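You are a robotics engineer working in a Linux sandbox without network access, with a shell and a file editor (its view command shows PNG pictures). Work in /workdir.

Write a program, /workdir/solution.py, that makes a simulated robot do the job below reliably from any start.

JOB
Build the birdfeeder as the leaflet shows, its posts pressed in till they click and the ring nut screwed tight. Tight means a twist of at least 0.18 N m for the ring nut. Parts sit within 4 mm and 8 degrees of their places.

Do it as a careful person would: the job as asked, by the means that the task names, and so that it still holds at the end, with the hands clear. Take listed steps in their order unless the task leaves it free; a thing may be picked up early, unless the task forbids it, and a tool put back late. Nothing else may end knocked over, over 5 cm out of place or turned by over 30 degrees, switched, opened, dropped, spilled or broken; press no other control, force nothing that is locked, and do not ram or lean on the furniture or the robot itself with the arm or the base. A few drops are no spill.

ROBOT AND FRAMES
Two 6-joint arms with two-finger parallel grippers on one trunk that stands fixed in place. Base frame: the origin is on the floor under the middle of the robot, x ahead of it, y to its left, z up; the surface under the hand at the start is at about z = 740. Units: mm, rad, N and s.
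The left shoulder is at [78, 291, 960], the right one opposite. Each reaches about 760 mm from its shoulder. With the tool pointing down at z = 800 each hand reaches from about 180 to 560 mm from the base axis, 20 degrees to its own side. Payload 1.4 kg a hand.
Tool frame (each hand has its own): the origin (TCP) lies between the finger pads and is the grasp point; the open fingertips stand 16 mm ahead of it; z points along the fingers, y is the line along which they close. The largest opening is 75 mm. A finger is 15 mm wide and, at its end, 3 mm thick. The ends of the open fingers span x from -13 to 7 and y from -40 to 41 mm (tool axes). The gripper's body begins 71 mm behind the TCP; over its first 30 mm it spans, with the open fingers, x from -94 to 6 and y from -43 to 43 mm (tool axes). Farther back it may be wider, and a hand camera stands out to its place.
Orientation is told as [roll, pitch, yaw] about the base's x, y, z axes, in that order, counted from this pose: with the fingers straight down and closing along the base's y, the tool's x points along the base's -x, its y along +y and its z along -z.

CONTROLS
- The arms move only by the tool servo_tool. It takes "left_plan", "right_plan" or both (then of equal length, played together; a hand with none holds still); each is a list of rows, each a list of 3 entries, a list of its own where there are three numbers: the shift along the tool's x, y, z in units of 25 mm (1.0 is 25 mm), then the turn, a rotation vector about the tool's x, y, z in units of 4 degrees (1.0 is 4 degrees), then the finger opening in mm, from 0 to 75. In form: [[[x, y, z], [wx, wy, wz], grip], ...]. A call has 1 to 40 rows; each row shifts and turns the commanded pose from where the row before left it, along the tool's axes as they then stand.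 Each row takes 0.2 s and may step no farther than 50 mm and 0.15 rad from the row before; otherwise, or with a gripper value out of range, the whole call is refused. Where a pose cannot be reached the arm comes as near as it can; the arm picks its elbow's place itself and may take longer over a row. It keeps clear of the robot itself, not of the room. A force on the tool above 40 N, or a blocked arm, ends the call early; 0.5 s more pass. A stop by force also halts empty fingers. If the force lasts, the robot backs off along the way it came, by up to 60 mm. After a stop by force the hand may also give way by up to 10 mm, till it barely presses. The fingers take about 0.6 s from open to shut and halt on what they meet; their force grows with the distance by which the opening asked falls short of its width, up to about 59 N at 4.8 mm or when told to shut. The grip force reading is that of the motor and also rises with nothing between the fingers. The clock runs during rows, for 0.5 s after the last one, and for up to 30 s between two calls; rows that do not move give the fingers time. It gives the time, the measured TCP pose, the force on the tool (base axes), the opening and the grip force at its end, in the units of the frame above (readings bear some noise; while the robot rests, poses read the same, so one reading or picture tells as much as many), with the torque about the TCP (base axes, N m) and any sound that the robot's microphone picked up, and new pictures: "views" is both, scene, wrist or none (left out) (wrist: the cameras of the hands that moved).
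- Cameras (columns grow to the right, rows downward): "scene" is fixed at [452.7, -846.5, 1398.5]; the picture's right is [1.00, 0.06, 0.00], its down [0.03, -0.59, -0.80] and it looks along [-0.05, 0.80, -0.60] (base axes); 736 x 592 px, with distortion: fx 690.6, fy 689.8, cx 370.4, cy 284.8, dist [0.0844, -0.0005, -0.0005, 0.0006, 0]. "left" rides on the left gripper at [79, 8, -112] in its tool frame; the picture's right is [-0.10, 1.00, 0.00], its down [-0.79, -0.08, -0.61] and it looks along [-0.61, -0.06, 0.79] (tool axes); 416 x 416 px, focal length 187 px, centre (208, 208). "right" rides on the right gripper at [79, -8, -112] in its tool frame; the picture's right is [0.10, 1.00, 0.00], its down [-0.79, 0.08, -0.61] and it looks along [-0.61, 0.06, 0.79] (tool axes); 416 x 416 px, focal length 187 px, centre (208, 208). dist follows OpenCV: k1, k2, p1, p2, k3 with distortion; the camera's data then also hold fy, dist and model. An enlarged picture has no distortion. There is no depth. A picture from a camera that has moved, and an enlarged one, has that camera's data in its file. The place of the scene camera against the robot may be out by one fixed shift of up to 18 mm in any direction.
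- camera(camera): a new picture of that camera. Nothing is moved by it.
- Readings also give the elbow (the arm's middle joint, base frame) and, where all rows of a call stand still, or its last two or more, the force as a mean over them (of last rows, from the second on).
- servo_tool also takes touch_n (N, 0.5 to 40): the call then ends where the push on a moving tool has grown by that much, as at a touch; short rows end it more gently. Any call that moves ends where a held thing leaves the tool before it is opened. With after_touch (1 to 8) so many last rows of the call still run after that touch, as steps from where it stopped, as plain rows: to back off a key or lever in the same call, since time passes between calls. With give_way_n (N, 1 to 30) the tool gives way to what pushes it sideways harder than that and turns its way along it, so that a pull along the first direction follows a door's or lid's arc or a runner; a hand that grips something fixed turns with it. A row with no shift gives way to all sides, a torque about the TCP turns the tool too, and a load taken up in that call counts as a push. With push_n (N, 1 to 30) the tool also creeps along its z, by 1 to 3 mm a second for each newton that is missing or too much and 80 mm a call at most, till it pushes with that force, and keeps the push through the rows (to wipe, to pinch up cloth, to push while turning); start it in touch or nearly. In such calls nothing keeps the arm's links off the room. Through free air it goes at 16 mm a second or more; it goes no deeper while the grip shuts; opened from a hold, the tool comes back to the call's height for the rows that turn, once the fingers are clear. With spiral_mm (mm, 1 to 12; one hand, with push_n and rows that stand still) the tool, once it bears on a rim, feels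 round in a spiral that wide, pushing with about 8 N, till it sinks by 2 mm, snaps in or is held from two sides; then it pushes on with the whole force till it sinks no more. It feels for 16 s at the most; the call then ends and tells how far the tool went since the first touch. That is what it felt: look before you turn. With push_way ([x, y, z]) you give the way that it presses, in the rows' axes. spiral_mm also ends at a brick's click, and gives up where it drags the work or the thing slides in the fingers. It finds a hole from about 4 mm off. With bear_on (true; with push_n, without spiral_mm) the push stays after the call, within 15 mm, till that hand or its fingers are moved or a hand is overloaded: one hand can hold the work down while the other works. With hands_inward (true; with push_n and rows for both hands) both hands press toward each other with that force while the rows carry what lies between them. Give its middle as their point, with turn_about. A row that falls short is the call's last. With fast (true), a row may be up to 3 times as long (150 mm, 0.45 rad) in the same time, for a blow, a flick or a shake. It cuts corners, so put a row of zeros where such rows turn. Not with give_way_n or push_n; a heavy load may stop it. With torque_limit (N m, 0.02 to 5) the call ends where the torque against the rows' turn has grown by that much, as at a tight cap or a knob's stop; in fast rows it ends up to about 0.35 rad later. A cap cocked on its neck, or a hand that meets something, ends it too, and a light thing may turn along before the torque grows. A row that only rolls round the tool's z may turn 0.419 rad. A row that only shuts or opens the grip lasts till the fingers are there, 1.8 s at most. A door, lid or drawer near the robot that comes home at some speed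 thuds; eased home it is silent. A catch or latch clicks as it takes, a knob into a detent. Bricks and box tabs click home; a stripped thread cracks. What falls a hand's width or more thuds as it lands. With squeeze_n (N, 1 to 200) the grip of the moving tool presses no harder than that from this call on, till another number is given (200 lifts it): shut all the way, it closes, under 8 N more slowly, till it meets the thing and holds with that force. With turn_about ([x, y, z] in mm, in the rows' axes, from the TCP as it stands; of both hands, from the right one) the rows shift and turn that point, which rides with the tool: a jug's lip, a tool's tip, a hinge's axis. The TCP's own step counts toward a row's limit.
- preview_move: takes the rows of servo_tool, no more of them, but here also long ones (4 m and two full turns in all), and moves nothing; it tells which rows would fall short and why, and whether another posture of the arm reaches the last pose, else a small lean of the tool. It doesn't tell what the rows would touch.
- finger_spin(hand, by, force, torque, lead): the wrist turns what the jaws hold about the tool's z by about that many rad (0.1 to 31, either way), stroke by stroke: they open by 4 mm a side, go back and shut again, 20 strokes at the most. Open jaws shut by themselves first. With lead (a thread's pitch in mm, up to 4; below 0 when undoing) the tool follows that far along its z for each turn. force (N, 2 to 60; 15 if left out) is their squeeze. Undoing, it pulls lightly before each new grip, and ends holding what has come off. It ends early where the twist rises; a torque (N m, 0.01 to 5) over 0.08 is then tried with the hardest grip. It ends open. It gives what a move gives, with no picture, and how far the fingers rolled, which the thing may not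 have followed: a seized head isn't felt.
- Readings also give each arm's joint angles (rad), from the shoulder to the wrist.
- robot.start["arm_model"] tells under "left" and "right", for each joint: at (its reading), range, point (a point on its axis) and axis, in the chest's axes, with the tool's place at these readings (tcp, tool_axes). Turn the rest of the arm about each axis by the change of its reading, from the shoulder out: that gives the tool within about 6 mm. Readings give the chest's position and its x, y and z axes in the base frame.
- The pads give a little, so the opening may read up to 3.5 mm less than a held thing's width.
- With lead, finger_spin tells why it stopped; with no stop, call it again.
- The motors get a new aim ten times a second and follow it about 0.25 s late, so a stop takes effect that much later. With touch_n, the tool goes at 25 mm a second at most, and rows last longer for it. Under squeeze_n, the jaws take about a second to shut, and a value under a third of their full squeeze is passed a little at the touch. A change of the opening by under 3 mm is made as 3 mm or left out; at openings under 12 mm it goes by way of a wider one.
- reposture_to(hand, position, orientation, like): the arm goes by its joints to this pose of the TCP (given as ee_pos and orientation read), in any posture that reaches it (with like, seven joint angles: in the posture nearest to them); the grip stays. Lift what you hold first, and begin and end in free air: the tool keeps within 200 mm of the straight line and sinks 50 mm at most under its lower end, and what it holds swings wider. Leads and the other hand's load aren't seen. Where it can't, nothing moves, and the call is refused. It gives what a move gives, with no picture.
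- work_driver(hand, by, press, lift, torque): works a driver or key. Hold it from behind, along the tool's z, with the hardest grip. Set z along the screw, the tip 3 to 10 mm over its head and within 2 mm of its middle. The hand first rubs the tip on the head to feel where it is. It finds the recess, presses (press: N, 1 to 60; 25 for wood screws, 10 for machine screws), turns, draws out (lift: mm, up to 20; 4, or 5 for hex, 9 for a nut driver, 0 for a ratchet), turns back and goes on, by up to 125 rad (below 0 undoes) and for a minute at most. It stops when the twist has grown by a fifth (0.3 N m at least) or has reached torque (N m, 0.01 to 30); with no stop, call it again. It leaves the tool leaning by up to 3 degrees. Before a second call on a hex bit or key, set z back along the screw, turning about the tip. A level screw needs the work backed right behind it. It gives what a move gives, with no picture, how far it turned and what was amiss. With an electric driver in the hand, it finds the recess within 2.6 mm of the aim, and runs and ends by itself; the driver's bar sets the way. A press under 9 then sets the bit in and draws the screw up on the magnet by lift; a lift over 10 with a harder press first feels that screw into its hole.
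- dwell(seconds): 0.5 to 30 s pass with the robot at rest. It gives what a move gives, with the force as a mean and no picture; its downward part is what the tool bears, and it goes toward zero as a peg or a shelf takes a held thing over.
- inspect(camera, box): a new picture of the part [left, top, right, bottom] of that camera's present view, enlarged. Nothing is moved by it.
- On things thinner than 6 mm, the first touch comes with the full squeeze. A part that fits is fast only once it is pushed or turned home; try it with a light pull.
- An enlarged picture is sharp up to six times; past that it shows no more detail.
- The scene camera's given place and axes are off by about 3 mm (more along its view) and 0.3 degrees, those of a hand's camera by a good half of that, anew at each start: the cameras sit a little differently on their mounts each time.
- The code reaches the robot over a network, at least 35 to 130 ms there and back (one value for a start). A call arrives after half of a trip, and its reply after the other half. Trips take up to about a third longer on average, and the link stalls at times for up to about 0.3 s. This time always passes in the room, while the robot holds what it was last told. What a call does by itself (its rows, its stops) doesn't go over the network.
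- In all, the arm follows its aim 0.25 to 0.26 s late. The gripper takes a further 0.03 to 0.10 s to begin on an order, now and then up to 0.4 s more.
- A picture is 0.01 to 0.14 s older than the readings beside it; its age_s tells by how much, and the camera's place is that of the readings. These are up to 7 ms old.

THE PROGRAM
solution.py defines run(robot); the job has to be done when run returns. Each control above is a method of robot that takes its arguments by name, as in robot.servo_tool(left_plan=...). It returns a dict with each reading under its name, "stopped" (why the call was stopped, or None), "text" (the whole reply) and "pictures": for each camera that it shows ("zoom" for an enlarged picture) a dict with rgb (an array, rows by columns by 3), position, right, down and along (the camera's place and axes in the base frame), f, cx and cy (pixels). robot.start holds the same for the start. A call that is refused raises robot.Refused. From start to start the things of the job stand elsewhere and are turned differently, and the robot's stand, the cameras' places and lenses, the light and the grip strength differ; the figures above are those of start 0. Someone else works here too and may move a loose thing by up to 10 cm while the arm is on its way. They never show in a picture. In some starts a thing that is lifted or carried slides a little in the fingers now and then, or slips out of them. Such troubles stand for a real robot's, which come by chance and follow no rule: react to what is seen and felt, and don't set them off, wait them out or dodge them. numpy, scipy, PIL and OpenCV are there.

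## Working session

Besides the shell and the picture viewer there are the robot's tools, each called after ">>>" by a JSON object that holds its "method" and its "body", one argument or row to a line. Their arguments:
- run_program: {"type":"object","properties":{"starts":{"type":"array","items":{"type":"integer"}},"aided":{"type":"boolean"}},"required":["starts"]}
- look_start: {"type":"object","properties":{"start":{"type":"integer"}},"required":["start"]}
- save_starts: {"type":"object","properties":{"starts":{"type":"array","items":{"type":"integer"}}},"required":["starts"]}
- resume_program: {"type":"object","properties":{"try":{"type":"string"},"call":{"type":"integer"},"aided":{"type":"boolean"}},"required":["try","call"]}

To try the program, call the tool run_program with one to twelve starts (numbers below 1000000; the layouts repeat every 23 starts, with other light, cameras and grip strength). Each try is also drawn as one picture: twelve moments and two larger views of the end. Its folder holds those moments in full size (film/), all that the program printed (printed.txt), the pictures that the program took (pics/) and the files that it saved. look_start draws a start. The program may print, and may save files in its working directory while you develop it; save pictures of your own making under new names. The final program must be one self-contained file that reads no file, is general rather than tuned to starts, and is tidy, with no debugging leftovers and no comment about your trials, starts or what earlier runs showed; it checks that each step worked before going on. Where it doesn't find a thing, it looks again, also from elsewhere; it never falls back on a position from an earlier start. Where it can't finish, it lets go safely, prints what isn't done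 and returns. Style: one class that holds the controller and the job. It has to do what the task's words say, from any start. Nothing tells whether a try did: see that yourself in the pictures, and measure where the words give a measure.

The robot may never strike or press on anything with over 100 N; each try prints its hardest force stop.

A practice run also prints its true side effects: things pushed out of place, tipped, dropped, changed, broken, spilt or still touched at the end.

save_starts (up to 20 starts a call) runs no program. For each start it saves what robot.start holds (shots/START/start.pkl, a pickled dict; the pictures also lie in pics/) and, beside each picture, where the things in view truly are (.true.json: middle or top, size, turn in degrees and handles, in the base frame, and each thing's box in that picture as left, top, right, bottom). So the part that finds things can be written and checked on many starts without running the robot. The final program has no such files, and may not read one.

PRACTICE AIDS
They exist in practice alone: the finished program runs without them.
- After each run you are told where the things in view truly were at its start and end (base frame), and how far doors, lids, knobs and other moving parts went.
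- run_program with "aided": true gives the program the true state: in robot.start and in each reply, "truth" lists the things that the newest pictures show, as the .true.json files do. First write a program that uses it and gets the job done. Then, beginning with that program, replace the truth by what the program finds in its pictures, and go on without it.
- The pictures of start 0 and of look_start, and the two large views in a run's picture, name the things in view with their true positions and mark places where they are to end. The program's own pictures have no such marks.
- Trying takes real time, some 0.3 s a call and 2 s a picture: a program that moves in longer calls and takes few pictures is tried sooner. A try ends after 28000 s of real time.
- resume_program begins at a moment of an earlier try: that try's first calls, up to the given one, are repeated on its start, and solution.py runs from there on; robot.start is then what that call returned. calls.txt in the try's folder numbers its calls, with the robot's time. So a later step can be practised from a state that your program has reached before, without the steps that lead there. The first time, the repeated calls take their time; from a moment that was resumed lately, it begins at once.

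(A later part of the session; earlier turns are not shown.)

```bash
cd /workdir && cat src/d_plan.py
```

```text
# ---------------------------------------------------------------- planning

HOVER, STROKE_OPENING, TWIST = 50, 50.0, 0.36
PAD = np.array(list(product(np.linspace(-6, 7, 14), np.linspace(-6, 16, 23))))
ROUND = radians(np.arange(0, 360, 15))
TILTS = radians([-35, -25, -12, 0, 12, 24, 35, 45, 55, 65, 78, 90])


def pinch(point, headings, width, depth, cost=0.0, lean=0.0, slope=0.0):
    """Ways to close the fingers on a point of a part, along lines with these headings and this slope.
    Fingers that come with a lean roll the part square to themselves."""
    return [Record(point=np.array(point, float), width=width, depth=depth, cost=cost, lean=lean,
                   across=unit(np.array([cos(a), sin(a), slope]))) for a in headings]


def kind_of(pinches, turns, mouth, clear=0.0, drop=0.0, throat=4.0, play=0.4):
    """How a part is held, and the turns that leave it alike. Heights above its seat: where it meets
    its guide, where it is clear of the feeder, and from where it may slide home by itself."""
    return Record(pinches=sum(pinches, []), turns=about(2, np.array(turns)), mouth=mouth,
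                  clear=max(clear, mouth), drop=drop, inside=mouth - throat, play=play)


QUARTERS, HALVES, ACROSS = ROUND[::6], ROUND[::12], ROUND[6::12]
SEAT = Record(cone=FLOOR, post=FLOOR, pane=FLOOR + 15, cup=FLOOR, perch=FLOOR, frame=FLOOR + POST_SHOULDER,
              roof=FLOOR + POST_SHOULDER + 6, washer=206.5, nut=217.2)
WASHER_TOP = SEAT.washer + 5
ROD_END = shape_of(lathe(0, 0, SEAT.washer, ROD_TOP - 0.8, 2.9, 2.9, 30), circle(0, 0, ROD_TOP, 2.2, 14))
CROWN = joined(shape_of(lathe(0, 0, SEAT.washer, ROD_TOP, 2.9, 2.9, 14)), (SHAPES['roof'], shift(z=SEAT.roof)))
CAPPED_CROWN = joined(CROWN, (SHAPES['washer'], shift(z=SEAT.washer)))
KINDS = {
    'cone': kind_of([pinch((0, 0, 34.5), ROUND, 18, 7)], ROUND, ROD_TOP - SEAT.cone, drop=130),
    'post': kind_of([pinch((0, 0, 112), QUARTERS, 18, 13), pinch((0, 0, 131.3), ROUND, 10, 4.6, 3)],
                    QUARTERS, SOCKET_TOP - SEAT.post),
    'pane': kind_of([pinch((x, 0, 96), ACROSS, 3, 12, abs(x) / 20) for x in (-28, -14, 0, 14, 28)]
                    + [pinch((x, 0, z), ACROSS, 3, 12, 3) for x in (-28, 28) for z in (66, 81)], HALVES,
                    FLOOR + POST_TOP - SEAT.pane, drop=70, throat=14.5),
    'cup': kind_of([pinch((0, 0, 25), ROUND, 39, 5)], ROUND, RIM - SEAT.cup, throat=12, play=1.5),
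    'perch': kind_of([pinch((x, 0, 36), ACROSS, 12, 8, abs(x) / 20 + 12 * abs(sin(2 * lean)), lean)
                      for x in (-40, -20, 0, 20, 40) for lean in radians([0, 14, -14, 28, -28])],
                     HALVES, RIM - SEAT.perch),
    'frame': kind_of([pinch((44.5 * cos(a) - x * sin(a), 44.5 * sin(a) + x * cos(a), 6), HALVES + a, 29, 5,
                            abs(x) / 10) for a in QUARTERS for x in (-14, 0, 14)],
                     QUARTERS, POST_TOP - POST_SHOULDER, ROD_TOP - SEAT.frame),
    'roof': kind_of([pinch((0, 0, 56.5), ROUND, 29, 9)], QUARTERS, ROD_TOP - SEAT.roof, throat=12),
    'washer': kind_of([pinch((0, 0, 2.5), ROUND, 26, 2.5)], ROUND, ROD_TOP - SEAT.washer),
    'nut': kind_of([pinch((0, 0, 28 + 3 * sin(a) ** 2), [a], 6.2 + 22.6 * abs(cos(a)), 6) for a in ROUND]
                   + [pinch((0, 0, EYE), HALVES, 28.8, 6, 12 * abs(slope), slope=slope) for slope in (-0.6, -0.3, 0.3, 0.6)],
                   ROUND, ROD_TOP - SEAT.nut, throat=3, play=3),
}


def seats(kind):
    """Where the parts of a kind belong, in the base's frame."""
    places = {'post': [about(2, a) @ shift(45, 45) for a in QUARTERS],
              'pane': [about(2, a) @ shift(0, 45) for a in QUARTERS],
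              'perch': [about(2, a) @ shift(0, 107) for a in QUARTERS],
              'cup': [shift(79 * k, -79) for k in SIGNS]}.get(kind, [np.eye(4)])
    return [place @ shift(z=getattr(SEAT, kind)) for place in places]


def pad_poses(below, above):
    """Tool poses, one for each tilt, whose pads reach so far below the origin and lie evenly about it."""
    frames = about(1, pi - TILTS)
    ahead, up = (frames[:, k, (0, 2)] @ PAD.T for k in (0, 2))
    lowest = up.min(1)
    touching = up <= lowest[:, None] + below + above
    return shift(-(ahead * touching).sum(1) / touching.sum(1), 0, -lowest - below) @ frames


def ways_to_take(kind, where):
    """Tool poses for taking a part that lies at where, with the fingertips kept above the table,
    and the grips that come of them; both in the part's frame."""
    rows = []
    for way in KINDS[kind].pinches:
        point, across = carry(where, way.point), where[:3, :3] @ way.across
        if abs(across[2]) < 0.135:
            tools = pad_poses(min(way.depth, point[2] - TABLE - 0.8), way.depth)
            square_on = inv(where) @ shift(*point) @ about(2, np.arctan2(-across[0], across[1]))
            rows += zip(square_on @ about(0, way.lean) @ tools, square_on @ tools,
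                        [way.width] * len(TILTS), way.cost + np.abs(TILTS - 0.15) * 2)
    if not rows:
        raise RuntimeError('the %s lies so that it cannot be gripped' % kind)
    return Record(**dict(zip(('picks', 'grips', 'widths', 'costs'), map(np.array, zip(*rows)))))


def clearance(balls, obstacles, enough=30.0):
    """For each set of balls, how near it comes to the table or to a (shape, pose) obstacle."""
    points, radii = balls[..., :3].reshape(-1, 3), balls[..., 3].ravel()
    room = np.minimum(points[:, 2] - radii - TABLE + np.where(radii < 5, 10, 0), enough)
    for shape, where in obstacles:
        reach = np.abs(where[:3, :3]) @ (shape.high - shape.low) / 2 + enough
        near = np.arange(len(points))
        for axis, middle in zip((1, 0, 2), carry(where, shape.middle)[[1, 0, 2]]):
            near = near[np.abs(points[near, axis] - middle) < reach[axis] + radii[near]]
        if len(near):
            room[near] = np.minimum(room[near], distance(shape, carry(inv(where), points[near])) - radii[near])
    return room.reshape(balls.shape[:-1]).min(-1)


def merit(model, tools, openings, obstacles, enough=7.0):
    """How well the arm can stand at tool poses: up to enough, and -inf where it can't."""
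    rows = np.c_[tools.reshape(-1, 16), np.broadcast_to(openings, tools.shape[:-2]).ravel()]
    joints = joints_for(model, tools.reshape(-1, 4, 4))
    spare, out = leeway(joints), np.full(len(rows), -np.inf)
    usable = np.flatnonzero(spare > 0.09)
    _, first, same = np.unique(np.round(rows[usable] @ np.sqrt(np.arange(2, 19)), 5),
                               return_index=True, return_inverse=True)
    first = usable[first]
    for opening in np.unique(rows[first, 16]):
        chosen = first[rows[first, 16] == opening]
        for part in np.array_split(chosen, len(chosen) // 300 + 1):
            out[part] = clearance(arm_balls(model, joints[part], hand_balls(model.side, opening)), obstacles, enough)
    out[usable] = out[first][same]
    stretch = np.maximum(norm(rows[:, (3, 7)] - model.root[:2, 3], axis=1) - 400, 0)
    out = np.where(out > 1, out - 16 * np.maximum(0.3 - spare, 0) - 0.012 * stretch, -np.inf)
    return out.reshape(tools.shape[:-2])


def opening_for(width):
    return np.clip(width + 12.0, 25, 75)


def headroom(kind, where, tools):
    """How far tool poses must be raised for the fingertips to be clear above the part."""
    tips = carry(tools, [(7, 0, 16), (-6, 0, 16)])[..., 2].min(-1)
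    return carry(where, np.vstack(hulls(SHAPES[kind])))[:, 2].max() + 7 - tips


def pick_merits(model, ways, kind, where, obstacles):
    """How well the arm can take a part that lies at where, and lift it, in each of the ways."""
    tools, openings = where @ ways.picks, opening_for(ways.widths)
    value = merit(model, tools, openings, obstacles + [(SHAPES[kind], where)], 4) + 3
    for heights in np.linspace(0, np.maximum(headroom(kind, where, tools) + 15, HOVER), 4):
        good = np.isfinite(value)
        value[good] = np.minimum(value[good], merit(model, (shift(z=heights) @ tools)[good], openings[good], obstacles))
    eyes = (shift(z=HOVER) @ tools @ shift(79, 0, -112))[:, :3, 3]
    return value - ways.costs - 6 * hidden(CHEST, carry(where, SHAPES[kind].middle), eyes, 8)


def place_merits(model, grips, widths, goals, obstacles, kind=None):
    """For each grip and goal, the merit of coming down to it, and the height to let go at.
    The goals are the seats of a kind of part, or else places on the table."""
    hover, drop = (KINDS[kind].clear + 20, KINDS[kind].drop) if kind else (HOVER, 0)
    tools = goals[None] @ grips[:, None]
    openings = np.broadcast_to(widths[:, None] + 7.0, tools.shape[:2])
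    value = np.full(tools.shape[:2], np.inf)
    best, release = -value, np.zeros_like(value)
    for height in np.linspace(hover, 0, int(hover // 14) + 2):
        good = value > -np.inf
        value[good] = np.minimum(value[good], merit(model, shift(z=height) @ tools[good], openings[good], obstacles))
        if height <= drop:
            better = value - height / 10 > best
            best[better], release[better] = value[better] - height / 10, height
    return best, release


def widest_stroke(model, foot, obstacles):
    """The worth of the best clockwise stroke round the ring of the nut on the rod, and its tool poses from the nut's foot."""
    tools = yaws(360, 5)[::-1, None] @ shift(z=EYE) @ pad_poses(8, 8)
    value = np.minimum(*(merit(model, shift(*foot + (0, 0, z)) @ tools, STROKE_OPENING, obstacles) for z in (0, 8)))
    value = np.minimum.accumulate([np.roll(value, -k, 0) for k in range(31)]) + np.arange(31)[:, None, None]
    length, first, tilt = np.unravel_index(value.argmax(), value.shape)
    return value.max(), np.roll(tools[:, tilt], -first, 0)[:length + 1]


def route(model, start, goal, tool_balls, obstacles, random):
    """Corner points of a way through the joints' space that keeps clear of things, or None."""
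    def room(joints):
        return clearance(arm_balls(model, joints, tool_balls), obstacles, 16)

    ends = np.array([start, goal])
    at_ends = room(ends)

    def clear(joints):
        away = norm((joints[:, None] - ends) * LEVERS, axis=2)
        return room(joints) >= np.minimum((at_ends - 1 + 0.12 * away).min(1), 15)

    def passable(a, b):
        return clear(np.linspace(a, b, int(norm((b - a) * LEVERS) / 9) + 2)).all()

    if passable(start, goal):
        return ends
    tools = links(model, ends)[3]
    nodes = [ends] + [joints_for(model, away) for step in (25, 60, 110, 170)
                      for away in (shift(z=step) @ tools, tools @ shift(z=-step))]
    for count, spread in ((0, 0), (20, 60), (60, 100), (150, 150)):
        between = start + np.outer(random.uniform(-0.2, 1.2, count).clip(0, 1), goal - start) - (0, 0.25, 0.15, 0, 0, 0)
        nodes.append(between + random.normal(size=(count, 6)) * spread / np.maximum(LEVERS, 300))
        points = np.vstack(nodes)[2:].clip(LOW + 0.09, HIGH - 0.09)
        points = np.vstack([ends, points[clear(points)]])
        cost = norm((points[:, None] - points) * LEVERS, axis=2) + 20
        proven = set()
        for _ in range(250):
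            before = dijkstra(cost, indices=1, return_predecessors=True)[1]
            way = [0]
            while way[-1] > 1 or way == [0]:
                way.append(before[way[-1]])
            if way[-1] < 0:
                break
            for edge in zip(way, way[1:]):
                if edge not in proven and not passable(*points[list(edge)]):
                    cost[edge] = cost[edge[::-1]] = np.inf
                    cost[list(edge)] += 10
                    break
                proven.add(edge)
            else:
                return points[way]
    return None
```

```bash
cd /workdir && cat src/e_class.py
```

```text
# ---------------------------------------------------------------- the job

class Builder:
    """Moves the arms, keeps track of the parts and builds the feeder. A step that fails raises RuntimeError."""

    def __init__(self, robot):
        self.robot, self.reading = robot, robot.start
        self.random = np.random.default_rng(0)
        self.things, self.glimpses, self.flaws, self.arms = [], [], [], []
        self.task = self.datum = None
        self.clicks = self.failures = 0
        for name, side in (('left', 1), ('right', -1)):
            arm = Record(name=name, side=side, plain=arm_model(side), model=arm_model(side), opening=75.0,
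                         load=None, parked=False, free_height=TABLE, table=None, sightings=[])
            arm.aim = arm.read = read_pose(robot.start, name)
            arm.mount = arm.first_mount = arm.told_mount = inv(arm.read) @ camera_pose(robot.start['pictures'][name])
            self.arms.append(arm)

    # ------------------------------------------------------------ where things are

    def note(self, reply):
        self.reading = reply
        self.clicks += 'snap' in reply.get('heard', '')
        for arm in self.arms:
            arm.read = read_pose(reply, arm.name)

    def joints(self, arm):
        return joints_for(arm.plain, arm.read)

    def tool(self, arm):
        return links(arm.model, self.joints(arm))[3]

    def width(self, arm):
        return self.reading[arm.name + '_width']

    def balls(self, arm):
        return arm_balls(arm.model, self.joints(arm), hand_balls(arm.side, self.width(arm)))

    def other(self, arm):
        return self.arms[arm is self.arms[0]]

    def all_of(self, kind):
        return [thing for thing in self.things if thing.kind == kind and not thing.lost]

    @property
    def base(self):
        return self.things[0]

    def missing(self):
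        return [kind for kind, count in COUNTS.items() if len(self.all_of(kind)) < count]

    def add(self, kind, where, holder=None):
        """Notes a thing that was found, which may be one that had been lost."""
        lost = [thing for thing in self.things if thing.kind == kind and thing.lost]
        if lost:
            lost[0].holder = None
            return self.move(lost[0], where)
        thing = Record(kind=kind, pose=where, holder=holder, grip=None, lost=False)
        self.things.insert(0 if kind == 'base' else len(self.things), thing)
        for part, places in RACK_PLACES.items() if kind == 'rack' else ():
            for place in places:
                self.add(part, where @ place, thing)

    def move(self, thing, where):
        """Notes that a thing, with all that it holds, stands at where."""
        for part in self.things:
            if part.holder is thing:
                part.pose = where @ inv(thing.pose) @ part.pose
        thing.pose, thing.lost = where, False

    def standing(self, *without):
        """The things that stand about, as (shape, pose)."""
        return [(SHAPES[thing.kind], thing.pose) for thing in self.things
                if thing.grip is None and not thing.lost and not (thing.holder or thing).lost
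                and not any(thing is other for other in without)]

    def screens(self, *without):
        """What may hide things from a camera."""
        return self.standing(*without) + [(CHEST, np.eye(4))]

    def whole(self, thing):
        """A thing's shape together with the parts that stand firmly in it, and all of these things."""
        parts = [part for part in self.things if part.holder is thing]
        kinds = [part.kind for part in parts]
        if 'roof' in kinds:
            return CAPPED_CROWN if 'washer' in kinds else CROWN, [thing] + [part for part in parts if part.kind != 'nut']
        parts = [part for part in parts if part.kind == 'post' or thing.kind == 'rack']
        return joined(SHAPES[thing.kind], *((SHAPES[part.kind], inv(thing.pose) @ part.pose) for part in parts)), [thing] + parts

    def expected(self, kind):
        """The shape that a missing thing of this kind should show."""
        lost = [thing for thing in self.things if thing.kind == kind and thing.lost]
        return self.whole(lost[0])[0] if lost else FULL_RACK if kind == 'rack' else SHAPES[kind]

    def obstacles(self, arm=None, *without):
        """What the arms must keep clear of; for one arm, the other arm too."""
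        shapes = [shape for kind, shape in UNSEEN.items() if not self.all_of(kind)]
        lost = [(SHAPES[thing.kind], thing.pose) for thing in self.things if thing.lost or (thing.holder or thing).lost]
        if arm:
            coarse = np.array([(-20, 0, -10, 40), (-44, 0, -70, 65), (-44, 0, -150, 40), (60, 0, -121, 45)], float)
            balls = arm_balls(self.other(arm).model, self.joints(self.other(arm)), coarse)
            shapes.append(shape_of(*(lathe(x, y, z - r, z + r, r, r) for x, y, z, r in balls)))
        return self.screens(*without) + lost + [(shape, np.eye(4)) for shape in shapes]

    # ------------------------------------------------------------ moving

    def play(self, arm, aims, pace=48.0, **options):
        """Sends the hand through commanded poses, by at most pace mm a row. Returns whether it was stopped short."""
        poses, arm.parked = [arm.aim], False
        for aim in aims:
            start, step = poses[-1], gap(poses[-1], aim)
            count = int(max(norm(step[:3]) / pace, norm(step[3:]) / 0.14)) + 1
            poses += [nudged(start, step * k / count, start[:3, 3]) for k in range(1, count + 1)]
        for first in range(0, len(poses) - 1, 40):
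            part = np.array(poses[first:first + 41])
            rows = [[list(step[:3, 3] / 25), list(turn_of(step) / radians(4)), float(arm.opening)]
                    for step in inv(part[:-1]) @ part[1:]]
            try:
                self.note(self.robot.servo_tool(**{arm.name + '_plan': rows}, **options))
            except self.robot.Refused as refusal:
                raise RuntimeError(str(refusal)) from None
            arm.aim = part[-1]
            if self.reading['stopped'] or 'out of reach' in self.reading['text']:
                arm.aim = arm.read
                return True
        return False

    def glide(self, arm, aim, pace=20.0, **options):
        """Moves the commanded pose straight to aim."""
        return self.play(arm, [aim], pace, **options)

    def aim_for(self, arm, tool):
        return links(arm.plain, joints_for(arm.model, tool))[3]

    def reach(self, arm, tool, pace=20.0, **options):
        """Moves the hand straight to a true pose."""
        return self.glide(arm, self.aim_for(arm, tool), pace, **options)

    def creep(self, arm, step, rows=3):
        """Moves the commanded joints slowly by a step."""
        start = joints_for(arm.plain, arm.aim)
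        return self.play(arm, links(arm.plain, np.linspace(start, start + step, rows + 1)[1:])[3])

    def lack(self, arm, tool):
        return joints_for(arm.model, tool) - self.joints(arm)

    def step(self, arm, tool, rise=0.0, gain=1.0):
        """Moves briskly to a true pose, making up for the arm's lag. The joints stick least if the
        hand is on its way down already, or else rises first."""
        aim = links(arm.plain, joints_for(arm.plain, arm.aim) + gain * self.lack(arm, tool))[3]
        change = gap(arm.aim, shift(z=rise) @ aim)
        if norm(change[:3]) > 35 or norm(change[3:]) > 0.1:
            self.glide(arm, shift(z=max(rise, 8)) @ aim, 12)
        if self.play(arm, [shift(z=height) @ aim for height in ((rise, rise, rise / 2, 0) if rise else (0,))]):
            raise RuntimeError('the %s hand met something' % arm.name)

    def travel(self, arm, tool):
        """Takes the hand and its load to a true pose, round whatever is in the way."""
        balls = hand_balls(arm.side, max(self.width(arm), arm.opening))
        if arm.load:
            balls = np.vstack([balls, placed_balls(inv(arm.load.grip), balls_of(SHAPES[arm.load.kind]))])
        corners = route(arm.model, self.joints(arm), joints_for(arm.model, tool), balls,
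                        self.obstacles(arm), self.random)
        if corners is None:
            raise RuntimeError('there is no free way for the %s hand' % arm.name)
        aims = links(arm.plain, np.vstack([np.linspace(a, b, 200) for a, b in zip(corners, corners[1:])]))[3]
        steps = inv(aims[:-1]) @ aims[1:]
        effort = np.maximum(norm(steps[:, :3, 3], axis=1) / 36, norm(turn_of(steps), axis=1) / 0.125)
        effort = np.r_[0, np.cumsum(effort)]
        to_corner = np.abs(effort[:, None] - np.r_[effort[::200], effort[-1]]).min(1)
        rows = np.r_[0, np.cumsum(np.diff(effort) / np.minimum(0.25 + 0.75 * to_corner[1:], 1))]
        picks = np.searchsorted(rows, np.linspace(0, rows[-1], int(rows[-1]) + 2)[1:]).clip(0, len(aims) - 1)
        slack, arm.free_height = gap(arm.aim, aims[0]), TABLE
        if norm(slack[:3]) > 8 or norm(slack[3:]) > 0.02:
            self.glide(arm, aims[0])
        if self.play(arm, aims[np.r_[picks, -1]]):
            raise RuntimeError('the %s arm was stopped on its way' % arm.name)
        arm.free_height = tool[2, 3]

    def set_fingers(self, arm, opening, squeeze=200):
        arm.opening = opening
        self.play(arm, [arm.aim], squeeze_n=squeeze)

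    def park(self, arm):
        if not arm.parked:
            self.travel(arm, shift(250, 440 * arm.side, 1030) @ pointing(0.4 * arm.side, 0.25))
            arm.parked = True

    # ------------------------------------------------------------ looking

    def look(self, arm, points=None):
        """A picture from the hand's camera, enlarged round the points if any are given."""
        if points is None:
            picture = self.robot.camera(camera=arm.name)['pictures'][arm.name]
        else:
            spots = pixels(self.lens(arm), points).clip(0, PICTURE)
            half = np.clip(np.ptp(spots, axis=0).max() / 2 + 4, PICTURE / 12, PICTURE / 2)
            middle = ((spots.min(0) + spots.max(0)) / 2).clip(half, PICTURE - half)
            box = np.r_[middle - half, middle + half].clip(0, PICTURE)
            picture = self.robot.inspect(camera=arm.name, box=[float(side) for side in box])['pictures']['zoom']
        arm.read = camera_pose(picture) @ inv(arm.told_mount)
        return view_of(picture, self.tool(arm) @ arm.mount, np.vstack([
            placed_balls(self.tool(arm), hand_balls(arm.side, self.width(arm))), self.balls(self.other(arm))]))

    def lens(self, arm):
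        whole = self.robot.start['pictures'][arm.name]
        return Record(camera=self.tool(arm) @ arm.mount, f=whole['f'], centre=(whole['cx'], whole['cy']))

    def look_at(self, arm, kind, poses, margin):
        """An enlarged picture of a thing that has one of these poses, give or take the margin."""
        corners = np.vstack(hulls(FULL_RACK if kind == 'rack' else SHAPES[kind]))
        if kind == 'base':
            corners = corners[corners[:, 2] <= RIM]
        corners = carry(np.array(poses), corners).reshape(-1, 3)
        return self.look(arm, np.vstack([corners + (margin * i, margin * j, 0) for i, j in CORNERS]))

    def gazes(self, arm, point, distances, tilts=range(-10, 40, 15), asides=(0,)):
        """Free poses from which the hand's camera has the point above the fingertips, the nearest first."""
        azimuth = np.arctan2(point[1] - 300 * arm.side, point[0] - 60)
        heading, tilt, far, aside = np.array(list(product(radians(range(-80, 81, 20)), radians(tilts),
                                                          distances, asides))).T
        seen = arm.mount[:3, 3] + far[:, None] * unit(np.outer(aside, (0, 1, 0)) + (-0.24, 0, 0.97))
        tools = shift(*point) @ pointing(azimuth + heading, tilt) @ shift(*-seen.T)
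        eyes = (tools @ arm.mount)[:, :3, 3]
        screens = [(shape, where) for shape, where in self.screens() if shape.high[2] > 100 > len(shape.blocks) * 20]
        good = merit(arm.model, tools, 75, self.obstacles(arm) + [(LEAFLET, np.eye(4))], 25) > 20
        good &= tools[:, 2, 3] > TABLE + 100
        for shape, where in screens:
            good &= ~hidden(shape, carry(inv(where), point), carry(inv(where), eyes), 6)
        tools = tools[good]
        return tools[np.argsort(norm((joints_for(arm.model, tools) - self.joints(arm)) * LEVERS, axis=1))]

    def patches(self, view, table, kind):
        """Guesses at things of this kind in the view, apart from the things that are known."""
        masks, free = colours(view, table)
        known = np.zeros(free.shape, np.uint8)
        for shape, where in self.standing():
            for corners in hulls(shape) if shape is not SHAPES['rack'] or kind in ('nut', 'washer') else ():
                spots = pixels(view, carry(where, corners)).clip(-2000, 2000)
                cv2.fillConvexPoly(known, cv2.convexHull(np.int32(spots)), 1)
        known = cv2.dilate(known, np.ones((int(view.f / 45) | 1,) * 2, np.uint8)) > 0
        solids = hulls(self.expected(kind))[{'rack': slice(1, None), 'perch': slice(3)}.get(kind, slice(None))]
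        return guesses(view, masks[kind] & ~known, free & ~known, solids, attitudes(kind)) if solids else []

    def identify(self, arm, kind, guesses):
        """Looks closely at the guesses for a patch. Returns the fit if such a thing truly is there."""
        view = self.look_at(arm, kind, [guess.pose for guess in guesses], 12)
        patches = self.patches(view, arm.table, kind)
        if not patches:
            return None
        starts = [option.pose for option in patches[0]]
        if kind == 'base':
            starts = starts[0] @ yaws(360, 90)
        shape, views = self.expected(kind), [shadowless(view) if kind == 'nut' else view]
        depth, tilt = {'nut': (3, 10), 'base': (10, 3), 'rack': (10, 3)}.get(kind, (4, 1.5))
        spread = (12, 12, depth, tilt, tilt, 8)
        found = max((fit(views, shape, start, spread, self.screens(), 14, reaches=FAR) for start in starts),
                    key=lambda result: result.count * result.quality ** 2)
        if kind in UNSEEN and found.quality < 0.8 and patches[0][0].score > 0.5:
            found = max((locate(views, shape, start, spread, self.screens(), shape.middle, 25) for start in starts),
                        key=lambda result: result.count * result.quality ** 2)
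        found.score = patches[0][0].score
        middle, eye = carry(found.pose, SHAPES[kind].middle), view.camera[:3, 3]
        likely = found.score > 0.6 and found.quality > 0.45 if kind == 'nut' else found.score > 0.3 and found.quality > 0.62
        apart = clearance(np.r_[middle, 0][None, None], self.standing())[0] > 1
        if not (likely and apart and within_reach(middle) and found.count > len(shape.edges) / 4):
            return None
        again = any(kind == other and norm(middle - spot) < 12 and norm(eye - place) > 60
                    for other, spot, place in self.glimpses)
        self.glimpses.append((kind, middle, eye))
        return found if again or kind in UNSEEN or found.score * found.quality > 0.5 else None

    def scan(self, arm, kinds):
        """Adds the things of these kinds that the hand's camera can make out from where it is."""
        view = self.look(arm)
        arm.table = table_tint(view)
        for kind in kinds:
            for options in self.patches(view, arm.table, kind)[:COUNTS[kind] + 1]:
                middle = carry(options[0].pose, SHAPES[kind].middle)
                near = norm((middle - view.camera[:3, 3])[:2]) < 1.7 * (view.camera[2, 3] - TABLE)
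                if kind in self.missing() and options[0].score > 0.25 and within_reach(middle) and near:
                    found = self.identify(arm, kind, options)
                    if found:
                        self.add(kind, found.pose)
        return view

    def search(self, kinds, near=(400, 0)):
        """Looks over the table, beginning near a place, till no thing of these kinds is missing."""
        spots = [np.array([x, y, TABLE]) for x in (240, 400, 560, 700) for y in range(-525, 526, 150)]
        for variety in (1, 30):
            unseen = list(spots)
            while unseen and set(kinds) & set(self.missing()):
                unseen.sort(key=lambda spot: norm(spot[:2] - near))
                spot = unseen.pop(0)
                arm = self.arms[int(spot[1] < 0)]
                self.park(self.other(arm))
                tools = self.gazes(arm, spot, (270, 320, 380, 450))[:variety]
                if len(tools):
                    arm.opening = 75.0
                    self.travel(arm, self.random.choice(tools))
                    view = self.scan(arm, [kind for kind in self.missing() if kind in kinds])
                    unseen = [spot for spot in unseen if norm(spot - view.camera[:3, 3]) > 400 or not in_sight(
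                        view, spot + [(70 * i, 70 * j, 40) for i, j in CORNERS], self.standing()).all()]
        return not set(kinds) & set(self.missing())

    # ------------------------------------------------------------ calibrating

    def calibrate_mount(self, arm):
        """Finds the camera's true place on the hand from its view of the fingers."""
        tool = self.tool(arm)
        view = self.look(arm, carry(tool, [(7, -48, 16), (7, 48, 16), (7, 0, -30)]))
        view.camera, view.balls = arm.mount, view.balls[:0]
        found = fit([view], fingers_shape(self.width(arm)), np.eye(4), (3, 3, 3, 0.15, 0.15, 0.15),
                    search=14, anchor=np.zeros(3), reaches=FAR)
        if found.quality > 0.75:
            arm.mount = arm.first_mount = inv(found.pose) @ arm.mount
        return found.quality > 0.75

    def calibrate(self, arm, landmark, count):
        """Finds how the arm truly stands against its readings, from views of a thing on the table."""
        self.park(self.other(arm))
        shape = SHAPES[landmark.kind]
        sightings, tried = [], [self.joints(arm)]
        while len(sightings) < count and len(tried) < 3 * count:
            middle = carry(landmark.pose, (*shape.middle[:2], 20))
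            tools = self.gazes(arm, middle, (250, 300, 360), range(-10, 60, 15))
            if not len(tools):
                break
            joints = joints_for(arm.model, tools)
            novelty = norm((joints[:, None] - tried) * (1, 1, 1, 1, 1, 0.5), axis=2).min(1)
            choice = (novelty - np.linspace(0, 0.3, len(tools))).argmax() if len(tried) > 1 else 0
            self.travel(arm, tools[choice])
            tried.append(joints[choice])
            view = self.look_at(arm, landmark.kind, [landmark.pose], 15)
            found = fit([view], shape, landmark.pose, (20, 20, 20, 4, 4, 4), self.standing(landmark), 40, reaches=FAR)
            if found.quality < 0.5:
                self.refind(landmark, arm)
            if found.quality < 0.7 or found.count < len(shape.edges) / 3:
                continue
            spread = 0.5 if landmark is self.base else 1.2
            sightings.append((self.joints(arm), inv(view.camera) @ found.pose, len(arm.sightings), spread))
            model, mount, misses = calibration(arm.side, arm.first_mount, arm.sightings + sightings, self.datum)
            if misses[len(arm.sightings):].max() > 4.5 * spread:
                sightings = []
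                self.move(landmark, level(found.pose))
            else:
                arm.model, arm.mount = model, mount
                self.move(landmark, level(self.tool(arm) @ mount @ sightings[-1][1]))
        arm.sightings += sightings
        return len(sightings) == count

    def refind(self, thing, arm):
        """Looks for a thing that isn't where it was."""
        thing.lost = True
        self.scan(arm, [thing.kind])
        if not self.search([thing.kind], thing.pose[:2, 3]):
            raise RuntimeError('the %s cannot be found' % thing.kind)

    def survey(self):
        for arm in self.arms:
            self.park(arm)
            for heading in (0.8, -0.3, 1.2):
                if self.calibrate_mount(arm):
                    break
                self.travel(arm, shift(250, 440 * arm.side, 1030) @ pointing(heading * arm.side, 0.1))
        if not self.search(['base', 'rack']):
            raise RuntimeError('the base and the rack cannot be found')
        for arm in self.arms[::-1]:
            if not self.calibrate(arm, self.base, 7):
                raise RuntimeError('the base cannot be seen well')
            if arm.side < 0:
                self.datum = self.base.pose
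                self.calibrate(arm, self.all_of('rack')[0], 3)
        self.search(['frame', 'roof'], (450, 400))
        for thing in sorted(self.all_of('frame') + self.all_of('roof'), key=lambda thing: thing.kind)[:1]:
            self.calibrate(self.arms[int(thing.pose[1, 3] < 0)], thing, 3)
        self.search(COUNTS, (300, 500))
```

```bash
cd /workdir && cat src/f_job.py
```

```text
    # ------------------------------------------------------------ measuring parts

    def measure(self, arm, thing):
        """Finds anew, from close by, where a standing thing is. If it is gone from there, looks for it."""
        body, middle = thing.holder or thing, SHAPES[thing.kind].middle
        shape, parts = self.whole(body)
        view = self.look_at(arm, body.kind, [body.pose], 10)
        view = shadowless(view) if thing.kind == 'nut' else view
        tilt = {'nut': 10, 'rack': 1}.get(body.kind, 2)
        found = locate([view], shape, rested(body.kind, body.pose), (8, 8, 3, tilt, tilt, 6),
                       self.screens(*parts), carry(inv(body.pose) @ thing.pose, middle), 12)
        if thing.kind == 'nut':
            found = fit([view], shape, rested('nut', found.pose), (3, 3, 0.3, 0.3, 0.3, 3), self.screens(thing), 6)
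        if found.quality > 0.55 and found.count > 25:
            self.move(body, found.pose)
            if body is not thing:
                body, found = thing, locate([view], SHAPES[thing.kind], thing.pose, (0.5, 0.5, 0.5, 2, 2, 1),
                                            self.screens(thing), np.zeros(3), 1)
        if found.quality < 0.5 and found.seen > 40:
            self.refind(body, arm)
            raise RuntimeError('the %s was not where it had been' % body.kind)

    def fit_feeder(self, view, spread, anchor, slide):
        """Fits the base, with the posts that are fast in it, to a view; slide is how many mm to search.
        For a load that goes on above the roof, it is the end of the rod that counts."""
        shape, parts = self.whole(self.base)
        loads = [(SHAPES[arm.load.kind], self.load_pose(arm)) for arm in self.arms if arm.load]
        found = locate([view], shape, self.base.pose, spread, self.screens(*parts) + loads, anchor, slide)
        if loads and shape.low[2] > RIM and slide < 10:
            start = shift(*carry(self.base.pose, anchor) - carry(found.pose, anchor)) @ found.pose
            end = fit([view], ROD_END, start, (*spread[:3], 0.1, 0.1, 0.1), self.screens(self.base) + loads, 0, anchor,
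                      where=found.pose)
            found = end if end.quality > 0.6 and end.count > 20 else found
        return found

    def base_seen(self, arm, point):
        """Where this arm's camera has the base, with most care for a point in the base's frame."""
        points = np.array([(125 * i, 125 * j, 10) for i, j in CORNERS] + [point + (0, 0, 20)])
        found = self.fit_feeder(self.look(arm, carry(self.base.pose, points)), (10, 10, 4, 1.3, 1.3, 3), point, 18)
        if found.quality < 0.6 or found.count < 50:
            raise RuntimeError('the base was not where it had been')
        return found.pose

    def load_pose(self, arm):
        return self.tool(arm) @ inv(arm.load.grip)

    def close_up(self, arm, plan):
        """A picture of the load and of the guide below it."""
        points = np.vstack([carry(self.load_pose(plan.arm), np.vstack(hulls(SHAPES[plan.thing.kind]))),
                            carry(self.base.pose, plan.mouth - (0, 0, 20))])
        if plan.thing.kind == 'roof':
            points = np.vstack([points, carry(self.base.pose, [(90 * i, 90 * j, 0) for i, j in CORNERS])])
        return self.look(arm, np.vstack([points + 12 * np.array(corner) for corner in product(SIGNS, repeat=3)]))

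    def fit_load(self, plan, view, start, spread, usual, reaches=NEAR):
        """Fits the load's pose in the tool's frame to a view. Where the quality falls short of the usual one,
        the load may have slid or swung between the fingers."""
        back, shape = inv(self.tool(plan.arm)), SHAPES[plan.thing.kind]
        view = Record(**{**vars(view), 'camera': back @ view.camera, 'balls': placed_balls(back, view.balls)})
        screens, anchor = [(other, back @ where) for other, where in self.standing()], plan.grip[:3, 3]
        best = first = fit([view], shape, start, spread, screens, 0, anchor, reaches)
        for k in range(90):
            slide, swing, enough = (2.3 * k ** 0.5, 0.1, usual - 0.07) if k < 50 else (k % 7, 0.7, min(usual - 0.07, 0.62))
            if first.seen < 25 or best.quality > enough:
                break
            slid = shift(slide * cos(2.4 * k), 0, slide * sin(2.4 * k)) @ about(1, swing * sin(1.7 * k)) @ start
            best = max(best, fit([view], shape, slid, spread, screens, 6, anchor, FAR), key=worth)
        best = best if worth(best) > 1.15 * worth(first) else first
        return best if best.quality > 0.5 and best.count > 15 else fit([], shape, start, spread, anchor=anchor)

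    def squared(self, plan, load):
        """A pose of the load in the tool's frame, without what the flat pads don't allow."""
        anchor = shift(*plan.grip[:3, 3])
        planned = inv(plan.grip) @ anchor
        return nudged(planned, gap(planned, load @ anchor) * (1, 0, 1, 0, 1, 0), planned[:3, 3]) @ inv(anchor)

    def side_view(self, plan):
        """The other hand's picture of the load, placed by the feeder in it, and the fit that places it."""
        view = self.close_up(self.other(plan.arm), plan)
        view.camera = self.base.pose @ plan.eye
        found = self.fit_feeder(view, (1.5, 1.5, 1, 0.15, 0.15, 0.5), plan.mouth, 4)
        if found.quality < 0.55:
            found = self.fit_feeder(view, (5, 5, 3, 1, 1, 2), plan.mouth, 12)
        if found.quality < 0.5:
            raise RuntimeError('the feeder is not where it had been')
        plan.eye = inv(found.pose) @ view.camera
        view.camera = self.base.pose @ plan.eye
        return view, found

    def measure_load(self, plan):
        """Finds how the load stands to its place. Each hand's camera tells what lies across its line of sight."""
        arm, thing, play = plan.arm, plan.thing, KINDS[plan.thing.kind].play
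        own, tool, start = self.close_up(arm, plan), self.tool(arm), self.squared(plan, inv(thing.grip))
        base = self.fit_feeder(own, (2.5, 2.5, 2, 0.2, 0.2, 0.5), plan.mouth, 5)
        if base.quality < 0.5 or base.count < 20:
            if base.seen > 80:
                raise RuntimeError('the feeder is not where it had been')
            base = fit([], SHAPES['base'], self.base.pose, (6, 6, 4, 0.5, 0.5, 0.5), anchor=plan.mouth)
        self.move(self.base, base.pose)
        spread = (2.5, 0.3, 2.5, play, 2, play)
        held = self.fit_load(plan, own, start, spread, plan.usual[0], CLOSE if plan.gauged else NEAR)
        if plan.eye is None:
            if not plan.gauged or norm(gap(start, held.pose)[:3]) > 4:
                thing.grip = inv(held.pose)
            plan.usual[0] = held.quality
            return
        side, placing = self.side_view(plan)
        seen = self.fit_load(plan, side, start if plan.gauged else self.squared(plan, held.pose),
                             (5, 5, 5, 1 + play, 3, 1 + play), plan.usual[1])
        if not seen.count and (not held.count or not base.count):
            raise RuntimeError('the %s cannot be seen in the hand' % thing.kind)
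        foot = (tool @ seen.pose)[:3, 3]
        of_base, of_side = doubt_at(base, foot), doubt_at(placing, foot) + doubt_at(seen, foot, tool) + depth_doubt(side, foot, 3)

        def joint(held):
            of_load, miss = doubt_at(held, foot, tool) + depth_doubt(own, foot, 1.5), gap(tool @ held.pose, tool @ seen.pose)
            pull = np.linalg.solve(of_base + of_load + of_side, miss) * bool(seen.count)
            return Record(held=held, base=nudged(base.pose, -of_base @ pull, foot), discord=pull @ miss,
                          load=nudged(tool @ held.pose, of_load @ pull, foot))

        options = [joint(held)]
        if options[0].discord > 8:
            options += [joint(self.fit_load(plan, own, self.squared(plan, pose), spread, 0, CLOSE))
                        for pose in (start, seen.pose, inv(tool) @ options[0].load)]
        best = max(options, key=lambda option: worth(option.held) / (worth(held) + 1) - option.discord / 80)
        self.move(self.base, best.base)
        thing.grip, plan.gauged, plan.usual = inv(best.load) @ tool, True, [best.held.quality, seen.quality]
        self.debug = Record(base=base, held=best.held, placing=placing, seen=seen, miss=gap(tool @ best.held.pose, tool @ seen.pose), chi=best.discord)

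    def lookouts(self, plan, height):
        """Poses of the other hand from which it sees the load from the side at this height, the best first."""
        arm, eye, kind = plan.arm, self.other(plan.arm), KINDS[plan.thing.kind]
        shape, where = SHAPES[plan.thing.kind], self.base.pose @ shift(z=height) @ plan.place
        tools = np.array([self.goal(plan, height) for height in (height, plan.release, kind.clear + 25)])
        if merit(arm.model, tools[:1], plan.width, self.obstacles())[0] == -np.inf:
            return []
        balls = arm_balls(arm.model, joints_for(arm.model, tools), hand_balls(arm.side, plan.width))
        own = unit(where[:3, 3] - (tools[0] @ arm.mount)[:3, 3])
        gazes = self.gazes(eye, where[:3, 3], (260, 310, 370, 440), range(-10, 80, 12), (-0.6, 0, 0.6))
        values, lens, others = np.zeros(len(gazes)), self.lens(eye), np.vstack(balls)
        for k, tool in enumerate(gazes):
            mine = arm_balls(eye.model, joints_for(eye.model, tool), hand_balls(eye.side, 75))
            room = (cdist(mine[:, :3], others[:, :3]) - mine[:, 3:] - others[:, 3]).min()
            view = Record(**{**vars(lens), 'camera': tool @ eye.mount}, balls=balls[0], rgb=np.zeros((PICTURE, PICTURE)))
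            ray = where[:3, 3] - view.camera[:3, 3]
            angle = norm(np.cross(unit(ray), own))
            if room > 25 and unit(ray)[2] < -0.3 and angle > 0.4:
                seen = len(samples(view, shape, where, self.standing())[0])
                values[k] = min(room / 25 - 1, 1) * (seen > 20) * seen * angle * np.sqrt(np.hypot(*ray[:2])) / norm(ray)
        return gazes[np.argsort(-values)[:np.count_nonzero(values)]]

    def watch(self, plan, gazes):
        """Brings the other hand to the first of the poses from which it can make out the base."""
        eye = self.other(plan.arm)
        for tool in self.random.permutation(gazes[:20])[:3] if self.failures else gazes[:12:4]:
            try:
                self.travel(eye, tool)
                plan.eye = inv(self.base_seen(eye, plan.mouth)) @ self.lens(eye).camera
                return
            except RuntimeError:
                continue
        raise RuntimeError('the %s cannot be watched' % plan.thing.kind)

    # ------------------------------------------------------------ taking and placing

    def plan(self, things, places, kind=None, bonus=0, without=()):
        """The best way to take one of the things and to bring it to one of the places in the base's frame."""
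        best = Record(value=-np.inf, thing=None)
        for thing, arm in product(things, self.arms):
            obstacles, ways = self.obstacles(None, thing, *without), ways_to_take(thing.kind, thing.pose)
            taking = pick_merits(arm.model, ways, thing.kind, thing.pose, obstacles)
            good = np.flatnonzero(taking > -np.inf)
            if len(good):
                placing, release = place_merits(arm.model, ways.grips[good], ways.widths[good],
                                                self.base.pose @ places, obstacles, kind)
                value = taking[good, None] + placing + bonus + 0.7 * self.failures * self.random.normal(size=(len(good), 1))
                i, j = np.unravel_index(value.argmax(), value.shape)
                if value[i, j] > best.value:
                    best = Record(value=value[i, j], thing=thing, arm=arm, pick=ways.picks[good[i]], place=places[j],
                                  grip=ways.grips[good[i]], width=ways.widths[good[i]], release=release[i, j],
                                  relay=kind is None)
        return best

    def free_spots(self, thing):
        """Places on the table, in the base's frame, where the thing could lie as it lies now."""
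        shape = SHAPES[thing.kind]
        radius = norm(shape.high - shape.low) / 2 + 25
        spots = np.array([(x, y, TABLE + 10) for x in range(260, 561, 50) for y in range(-520, 521, 65)])
        room = np.min([distance(other, carry(inv(where), spots)) for other, where in self.standing(thing)], 0)
        spots = spots[room > radius]
        spots = spots[np.argsort(norm(np.abs(spots[:, :2]) - (380, 250), axis=1))[:16]]
        rest = shift(*-carry(thing.pose, shape.middle)[:2]) @ thing.pose
        return (inv(self.base.pose) @ shift(*spots[:, :2].T)[:, None] @ yaws(360, 30) @ rest).reshape(-1, 4, 4)

    def plan_relay(self, thing, places):
        """The best way to lay the thing elsewhere, so that it can be brought to one of the places from there."""
        obstacles = self.obstacles(None, thing)
        spots, ways = self.free_spots(thing), ways_to_take(thing.kind, thing.pose)
        onward = np.full(len(spots), -np.inf)
        for arm in self.arms:
            placing = place_merits(arm.model, ways.grips, ways.widths, self.base.pose @ places, obstacles,
                                   thing.kind)[0].max(1) - ways.costs
            good = np.argsort(-placing)[:min(np.isfinite(placing).sum(), 40)]
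            taking = place_merits(arm.model, ways.picks[good], ways.widths[good] + 5, self.base.pose @ spots, obstacles)[0]
            onward = np.maximum(onward, (taking + placing[good, None]).max(0, initial=-np.inf))
        good = np.argsort(-onward)[:min(np.isfinite(onward).sum(), 40)]
        return self.plan([thing] if len(good) else [], spots[good], bonus=onward[good])

    def approach(self, plan):
        """Brings the open fingers round the thing. Returns the pose that they were meant to reach."""
        arm, thing = plan.arm, plan.thing
        self.park(self.other(arm))
        arm.opening = opening_for(plan.width)
        above = headroom(thing.kind, thing.pose, thing.pose @ plan.pick)
        self.travel(arm, shift(z=max(above + 15, HOVER)) @ thing.pose @ plan.pick)
        for attempt in range(5):
            self.measure(arm, thing)
            tool = thing.pose @ plan.pick
            if attempt and norm((tool - self.tool(arm))[:2, 3]) < 1.5 + 0.5 * attempt:
                break
            if not attempt:
                self.reach(arm, shift(z=above + 9) @ tool, 12)
            self.step(arm, shift(z=above) @ tool, 12 if attempt else 0, 0.9)
        tips = carry(tool, [(7, 0, 16), (-6, 0, 16)])[:, 2].min()
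        if above > 16:
            self.step(arm, shift(z=8) @ tool)
        self.step(arm, shift(z=TABLE - 1 - tips) @ tool if thing.kind in ('washer', 'nut') and tips < TABLE + 4 else tool)
        return tool

    def take(self, plan):
        arm, thing = plan.arm, plan.thing
        tool = self.approach(plan)
        self.set_fingers(arm, 0, 12 if thing.kind == 'cup' else 200)
        self.play(arm, [arm.aim] * 2)
        if not self.holding(plan):
            thing.lost = thing.holder is None
            raise RuntimeError('the %s was not gripped well' % thing.kind)
        held = self.tool(arm)
        thing.grip = plan.grip @ shift(*(inv(tool) @ held)[:3, 3] * (1, 0, 1))
        arm.load, thing.holder = thing, None
        if self.glide(arm, shift(z=18) @ arm.aim, 6) or self.reach(arm, shift(z=HOVER) @ held) or not self.holding(plan):
            raise RuntimeError('the %s did not come up with the hand' % thing.kind)

    def holding(self, plan):
        least = 4 if plan.thing.kind == 'nut' else max(plan.width - 4.5, 1)
        return least < self.width(plan.arm) < plan.width + 3

    def goal(self, plan, height):
        """The tool's pose with the load so high above its place."""
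        return self.base.pose @ shift(z=height) @ plan.place @ plan.thing.grip

    def offset(self, plan):
        """Where the load's foot is, from its place, in the base's axes."""
        return (inv(self.base.pose) @ self.load_pose(plan.arm) - plan.place)[:3, 3]

    def line_up(self, plan):
        arm, kind = plan.arm, KINDS[plan.thing.kind]
        plan.mouth = carry(plan.place, (0, 0, SHAPES[plan.thing.kind].low[2] + kind.mouth))
        for height in (kind.mouth + 5, kind.clear + 50, kind.clear + 110):
            gazes = self.lookouts(plan, height)
            if len(gazes):
                break
        self.travel(arm, self.goal(plan, max(height, kind.clear + 20)))
        if plan.thing.kind != 'roof':
            self.move(self.base, self.base_seen(arm, plan.mouth))
        self.watch(plan, gazes)
        if not self.measure_load(plan):
            raise RuntimeError('the %s cannot be seen in the hand' % plan.thing.kind)
        if height > kind.clear + 20:
            plan.eye = None
        arm.free_height = self.goal(plan, kind.clear + 20)[2, 3]
        self.step(arm, self.goal(plan, kind.mouth + 9))
        self.measure_load(plan)

    def enter(self, plan):
        """Brings the load into the mouth of its guide."""
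        arm, mouth, inside = plan.arm, KINDS[plan.thing.kind].mouth, KINDS[plan.thing.kind].inside
        self.step(arm, self.goal(plan, mouth + 2.5))
        for attempt in range(24):
            self.measure_load(plan)
            if norm(self.offset(plan)[:2]) < 0.8 + 0.1 * attempt:
                self.glide(arm, shift(z=inside - 2.5 - self.offset(plan)[2]) @ arm.aim, 5, touch_n=8)
                if self.offset(plan)[2] < inside:
                    return
                self.reach(arm, self.goal(plan, mouth + 12))
                self.reach(arm, self.goal(plan, mouth + 3), 5)
            else:
                self.step(arm, self.goal(plan, mouth + 2.5), 12, 0.8)
        raise RuntimeError('the %s does not go in' % plan.thing.kind)

    def lower(self, plan):
        """Slides the load down its guide, to where it is let go."""
        for _ in range(4):
            self.reach(plan.arm, self.goal(plan, plan.release - 3), 6, touch_n=12)
            if not self.holding(plan):
                break
            if self.offset(plan)[2] < plan.release + (5 if plan.thing.kind == 'post' else 2):
                return
        raise RuntimeError('the %s does not slide home' % plan.thing.kind)

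    def press(self, plan, clicks):
        """Presses the load down till there has been a further click, and keeps the soft wrist from swerving."""
        arm, start = plan.arm, plan.arm.aim
        for _ in range(9):
            step = winding(arm.model, self.joints(arm), self.load_pose(arm)[:3, 3], (0, 0, -4))
            step += self.lack(arm, self.goal(plan, self.offset(plan)[2])) * (0, 0, 0, 0.7, 0.7, 0.7)
            if self.clicks > clicks or self.creep(arm, step):
                break
        self.glide(arm, start, 5)
        return self.clicks > clicks

    def let_go(self, plan, holder):
        arm, thing = plan.arm, plan.thing
        away = self.goal(plan, KINDS[thing.kind].clear + 20 if holder else HOVER)
        self.set_fingers(arm, plan.width + 7)
        self.play(arm, [arm.aim] * 2)
        arm.load, thing.grip, thing.holder, thing.pose = None, None, holder, self.base.pose @ plan.place
        self.reach(arm, away, 12)

    def set_down(self, plan):
        """Lays the load on the table."""
        self.travel(plan.arm, self.goal(plan, HOVER))
        self.reach(plan.arm, self.goal(plan, 14), 12)
        self.step(plan.arm, self.goal(plan, 6))
        self.step(plan.arm, self.goal(plan, 0))
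        self.let_go(plan, None)
```

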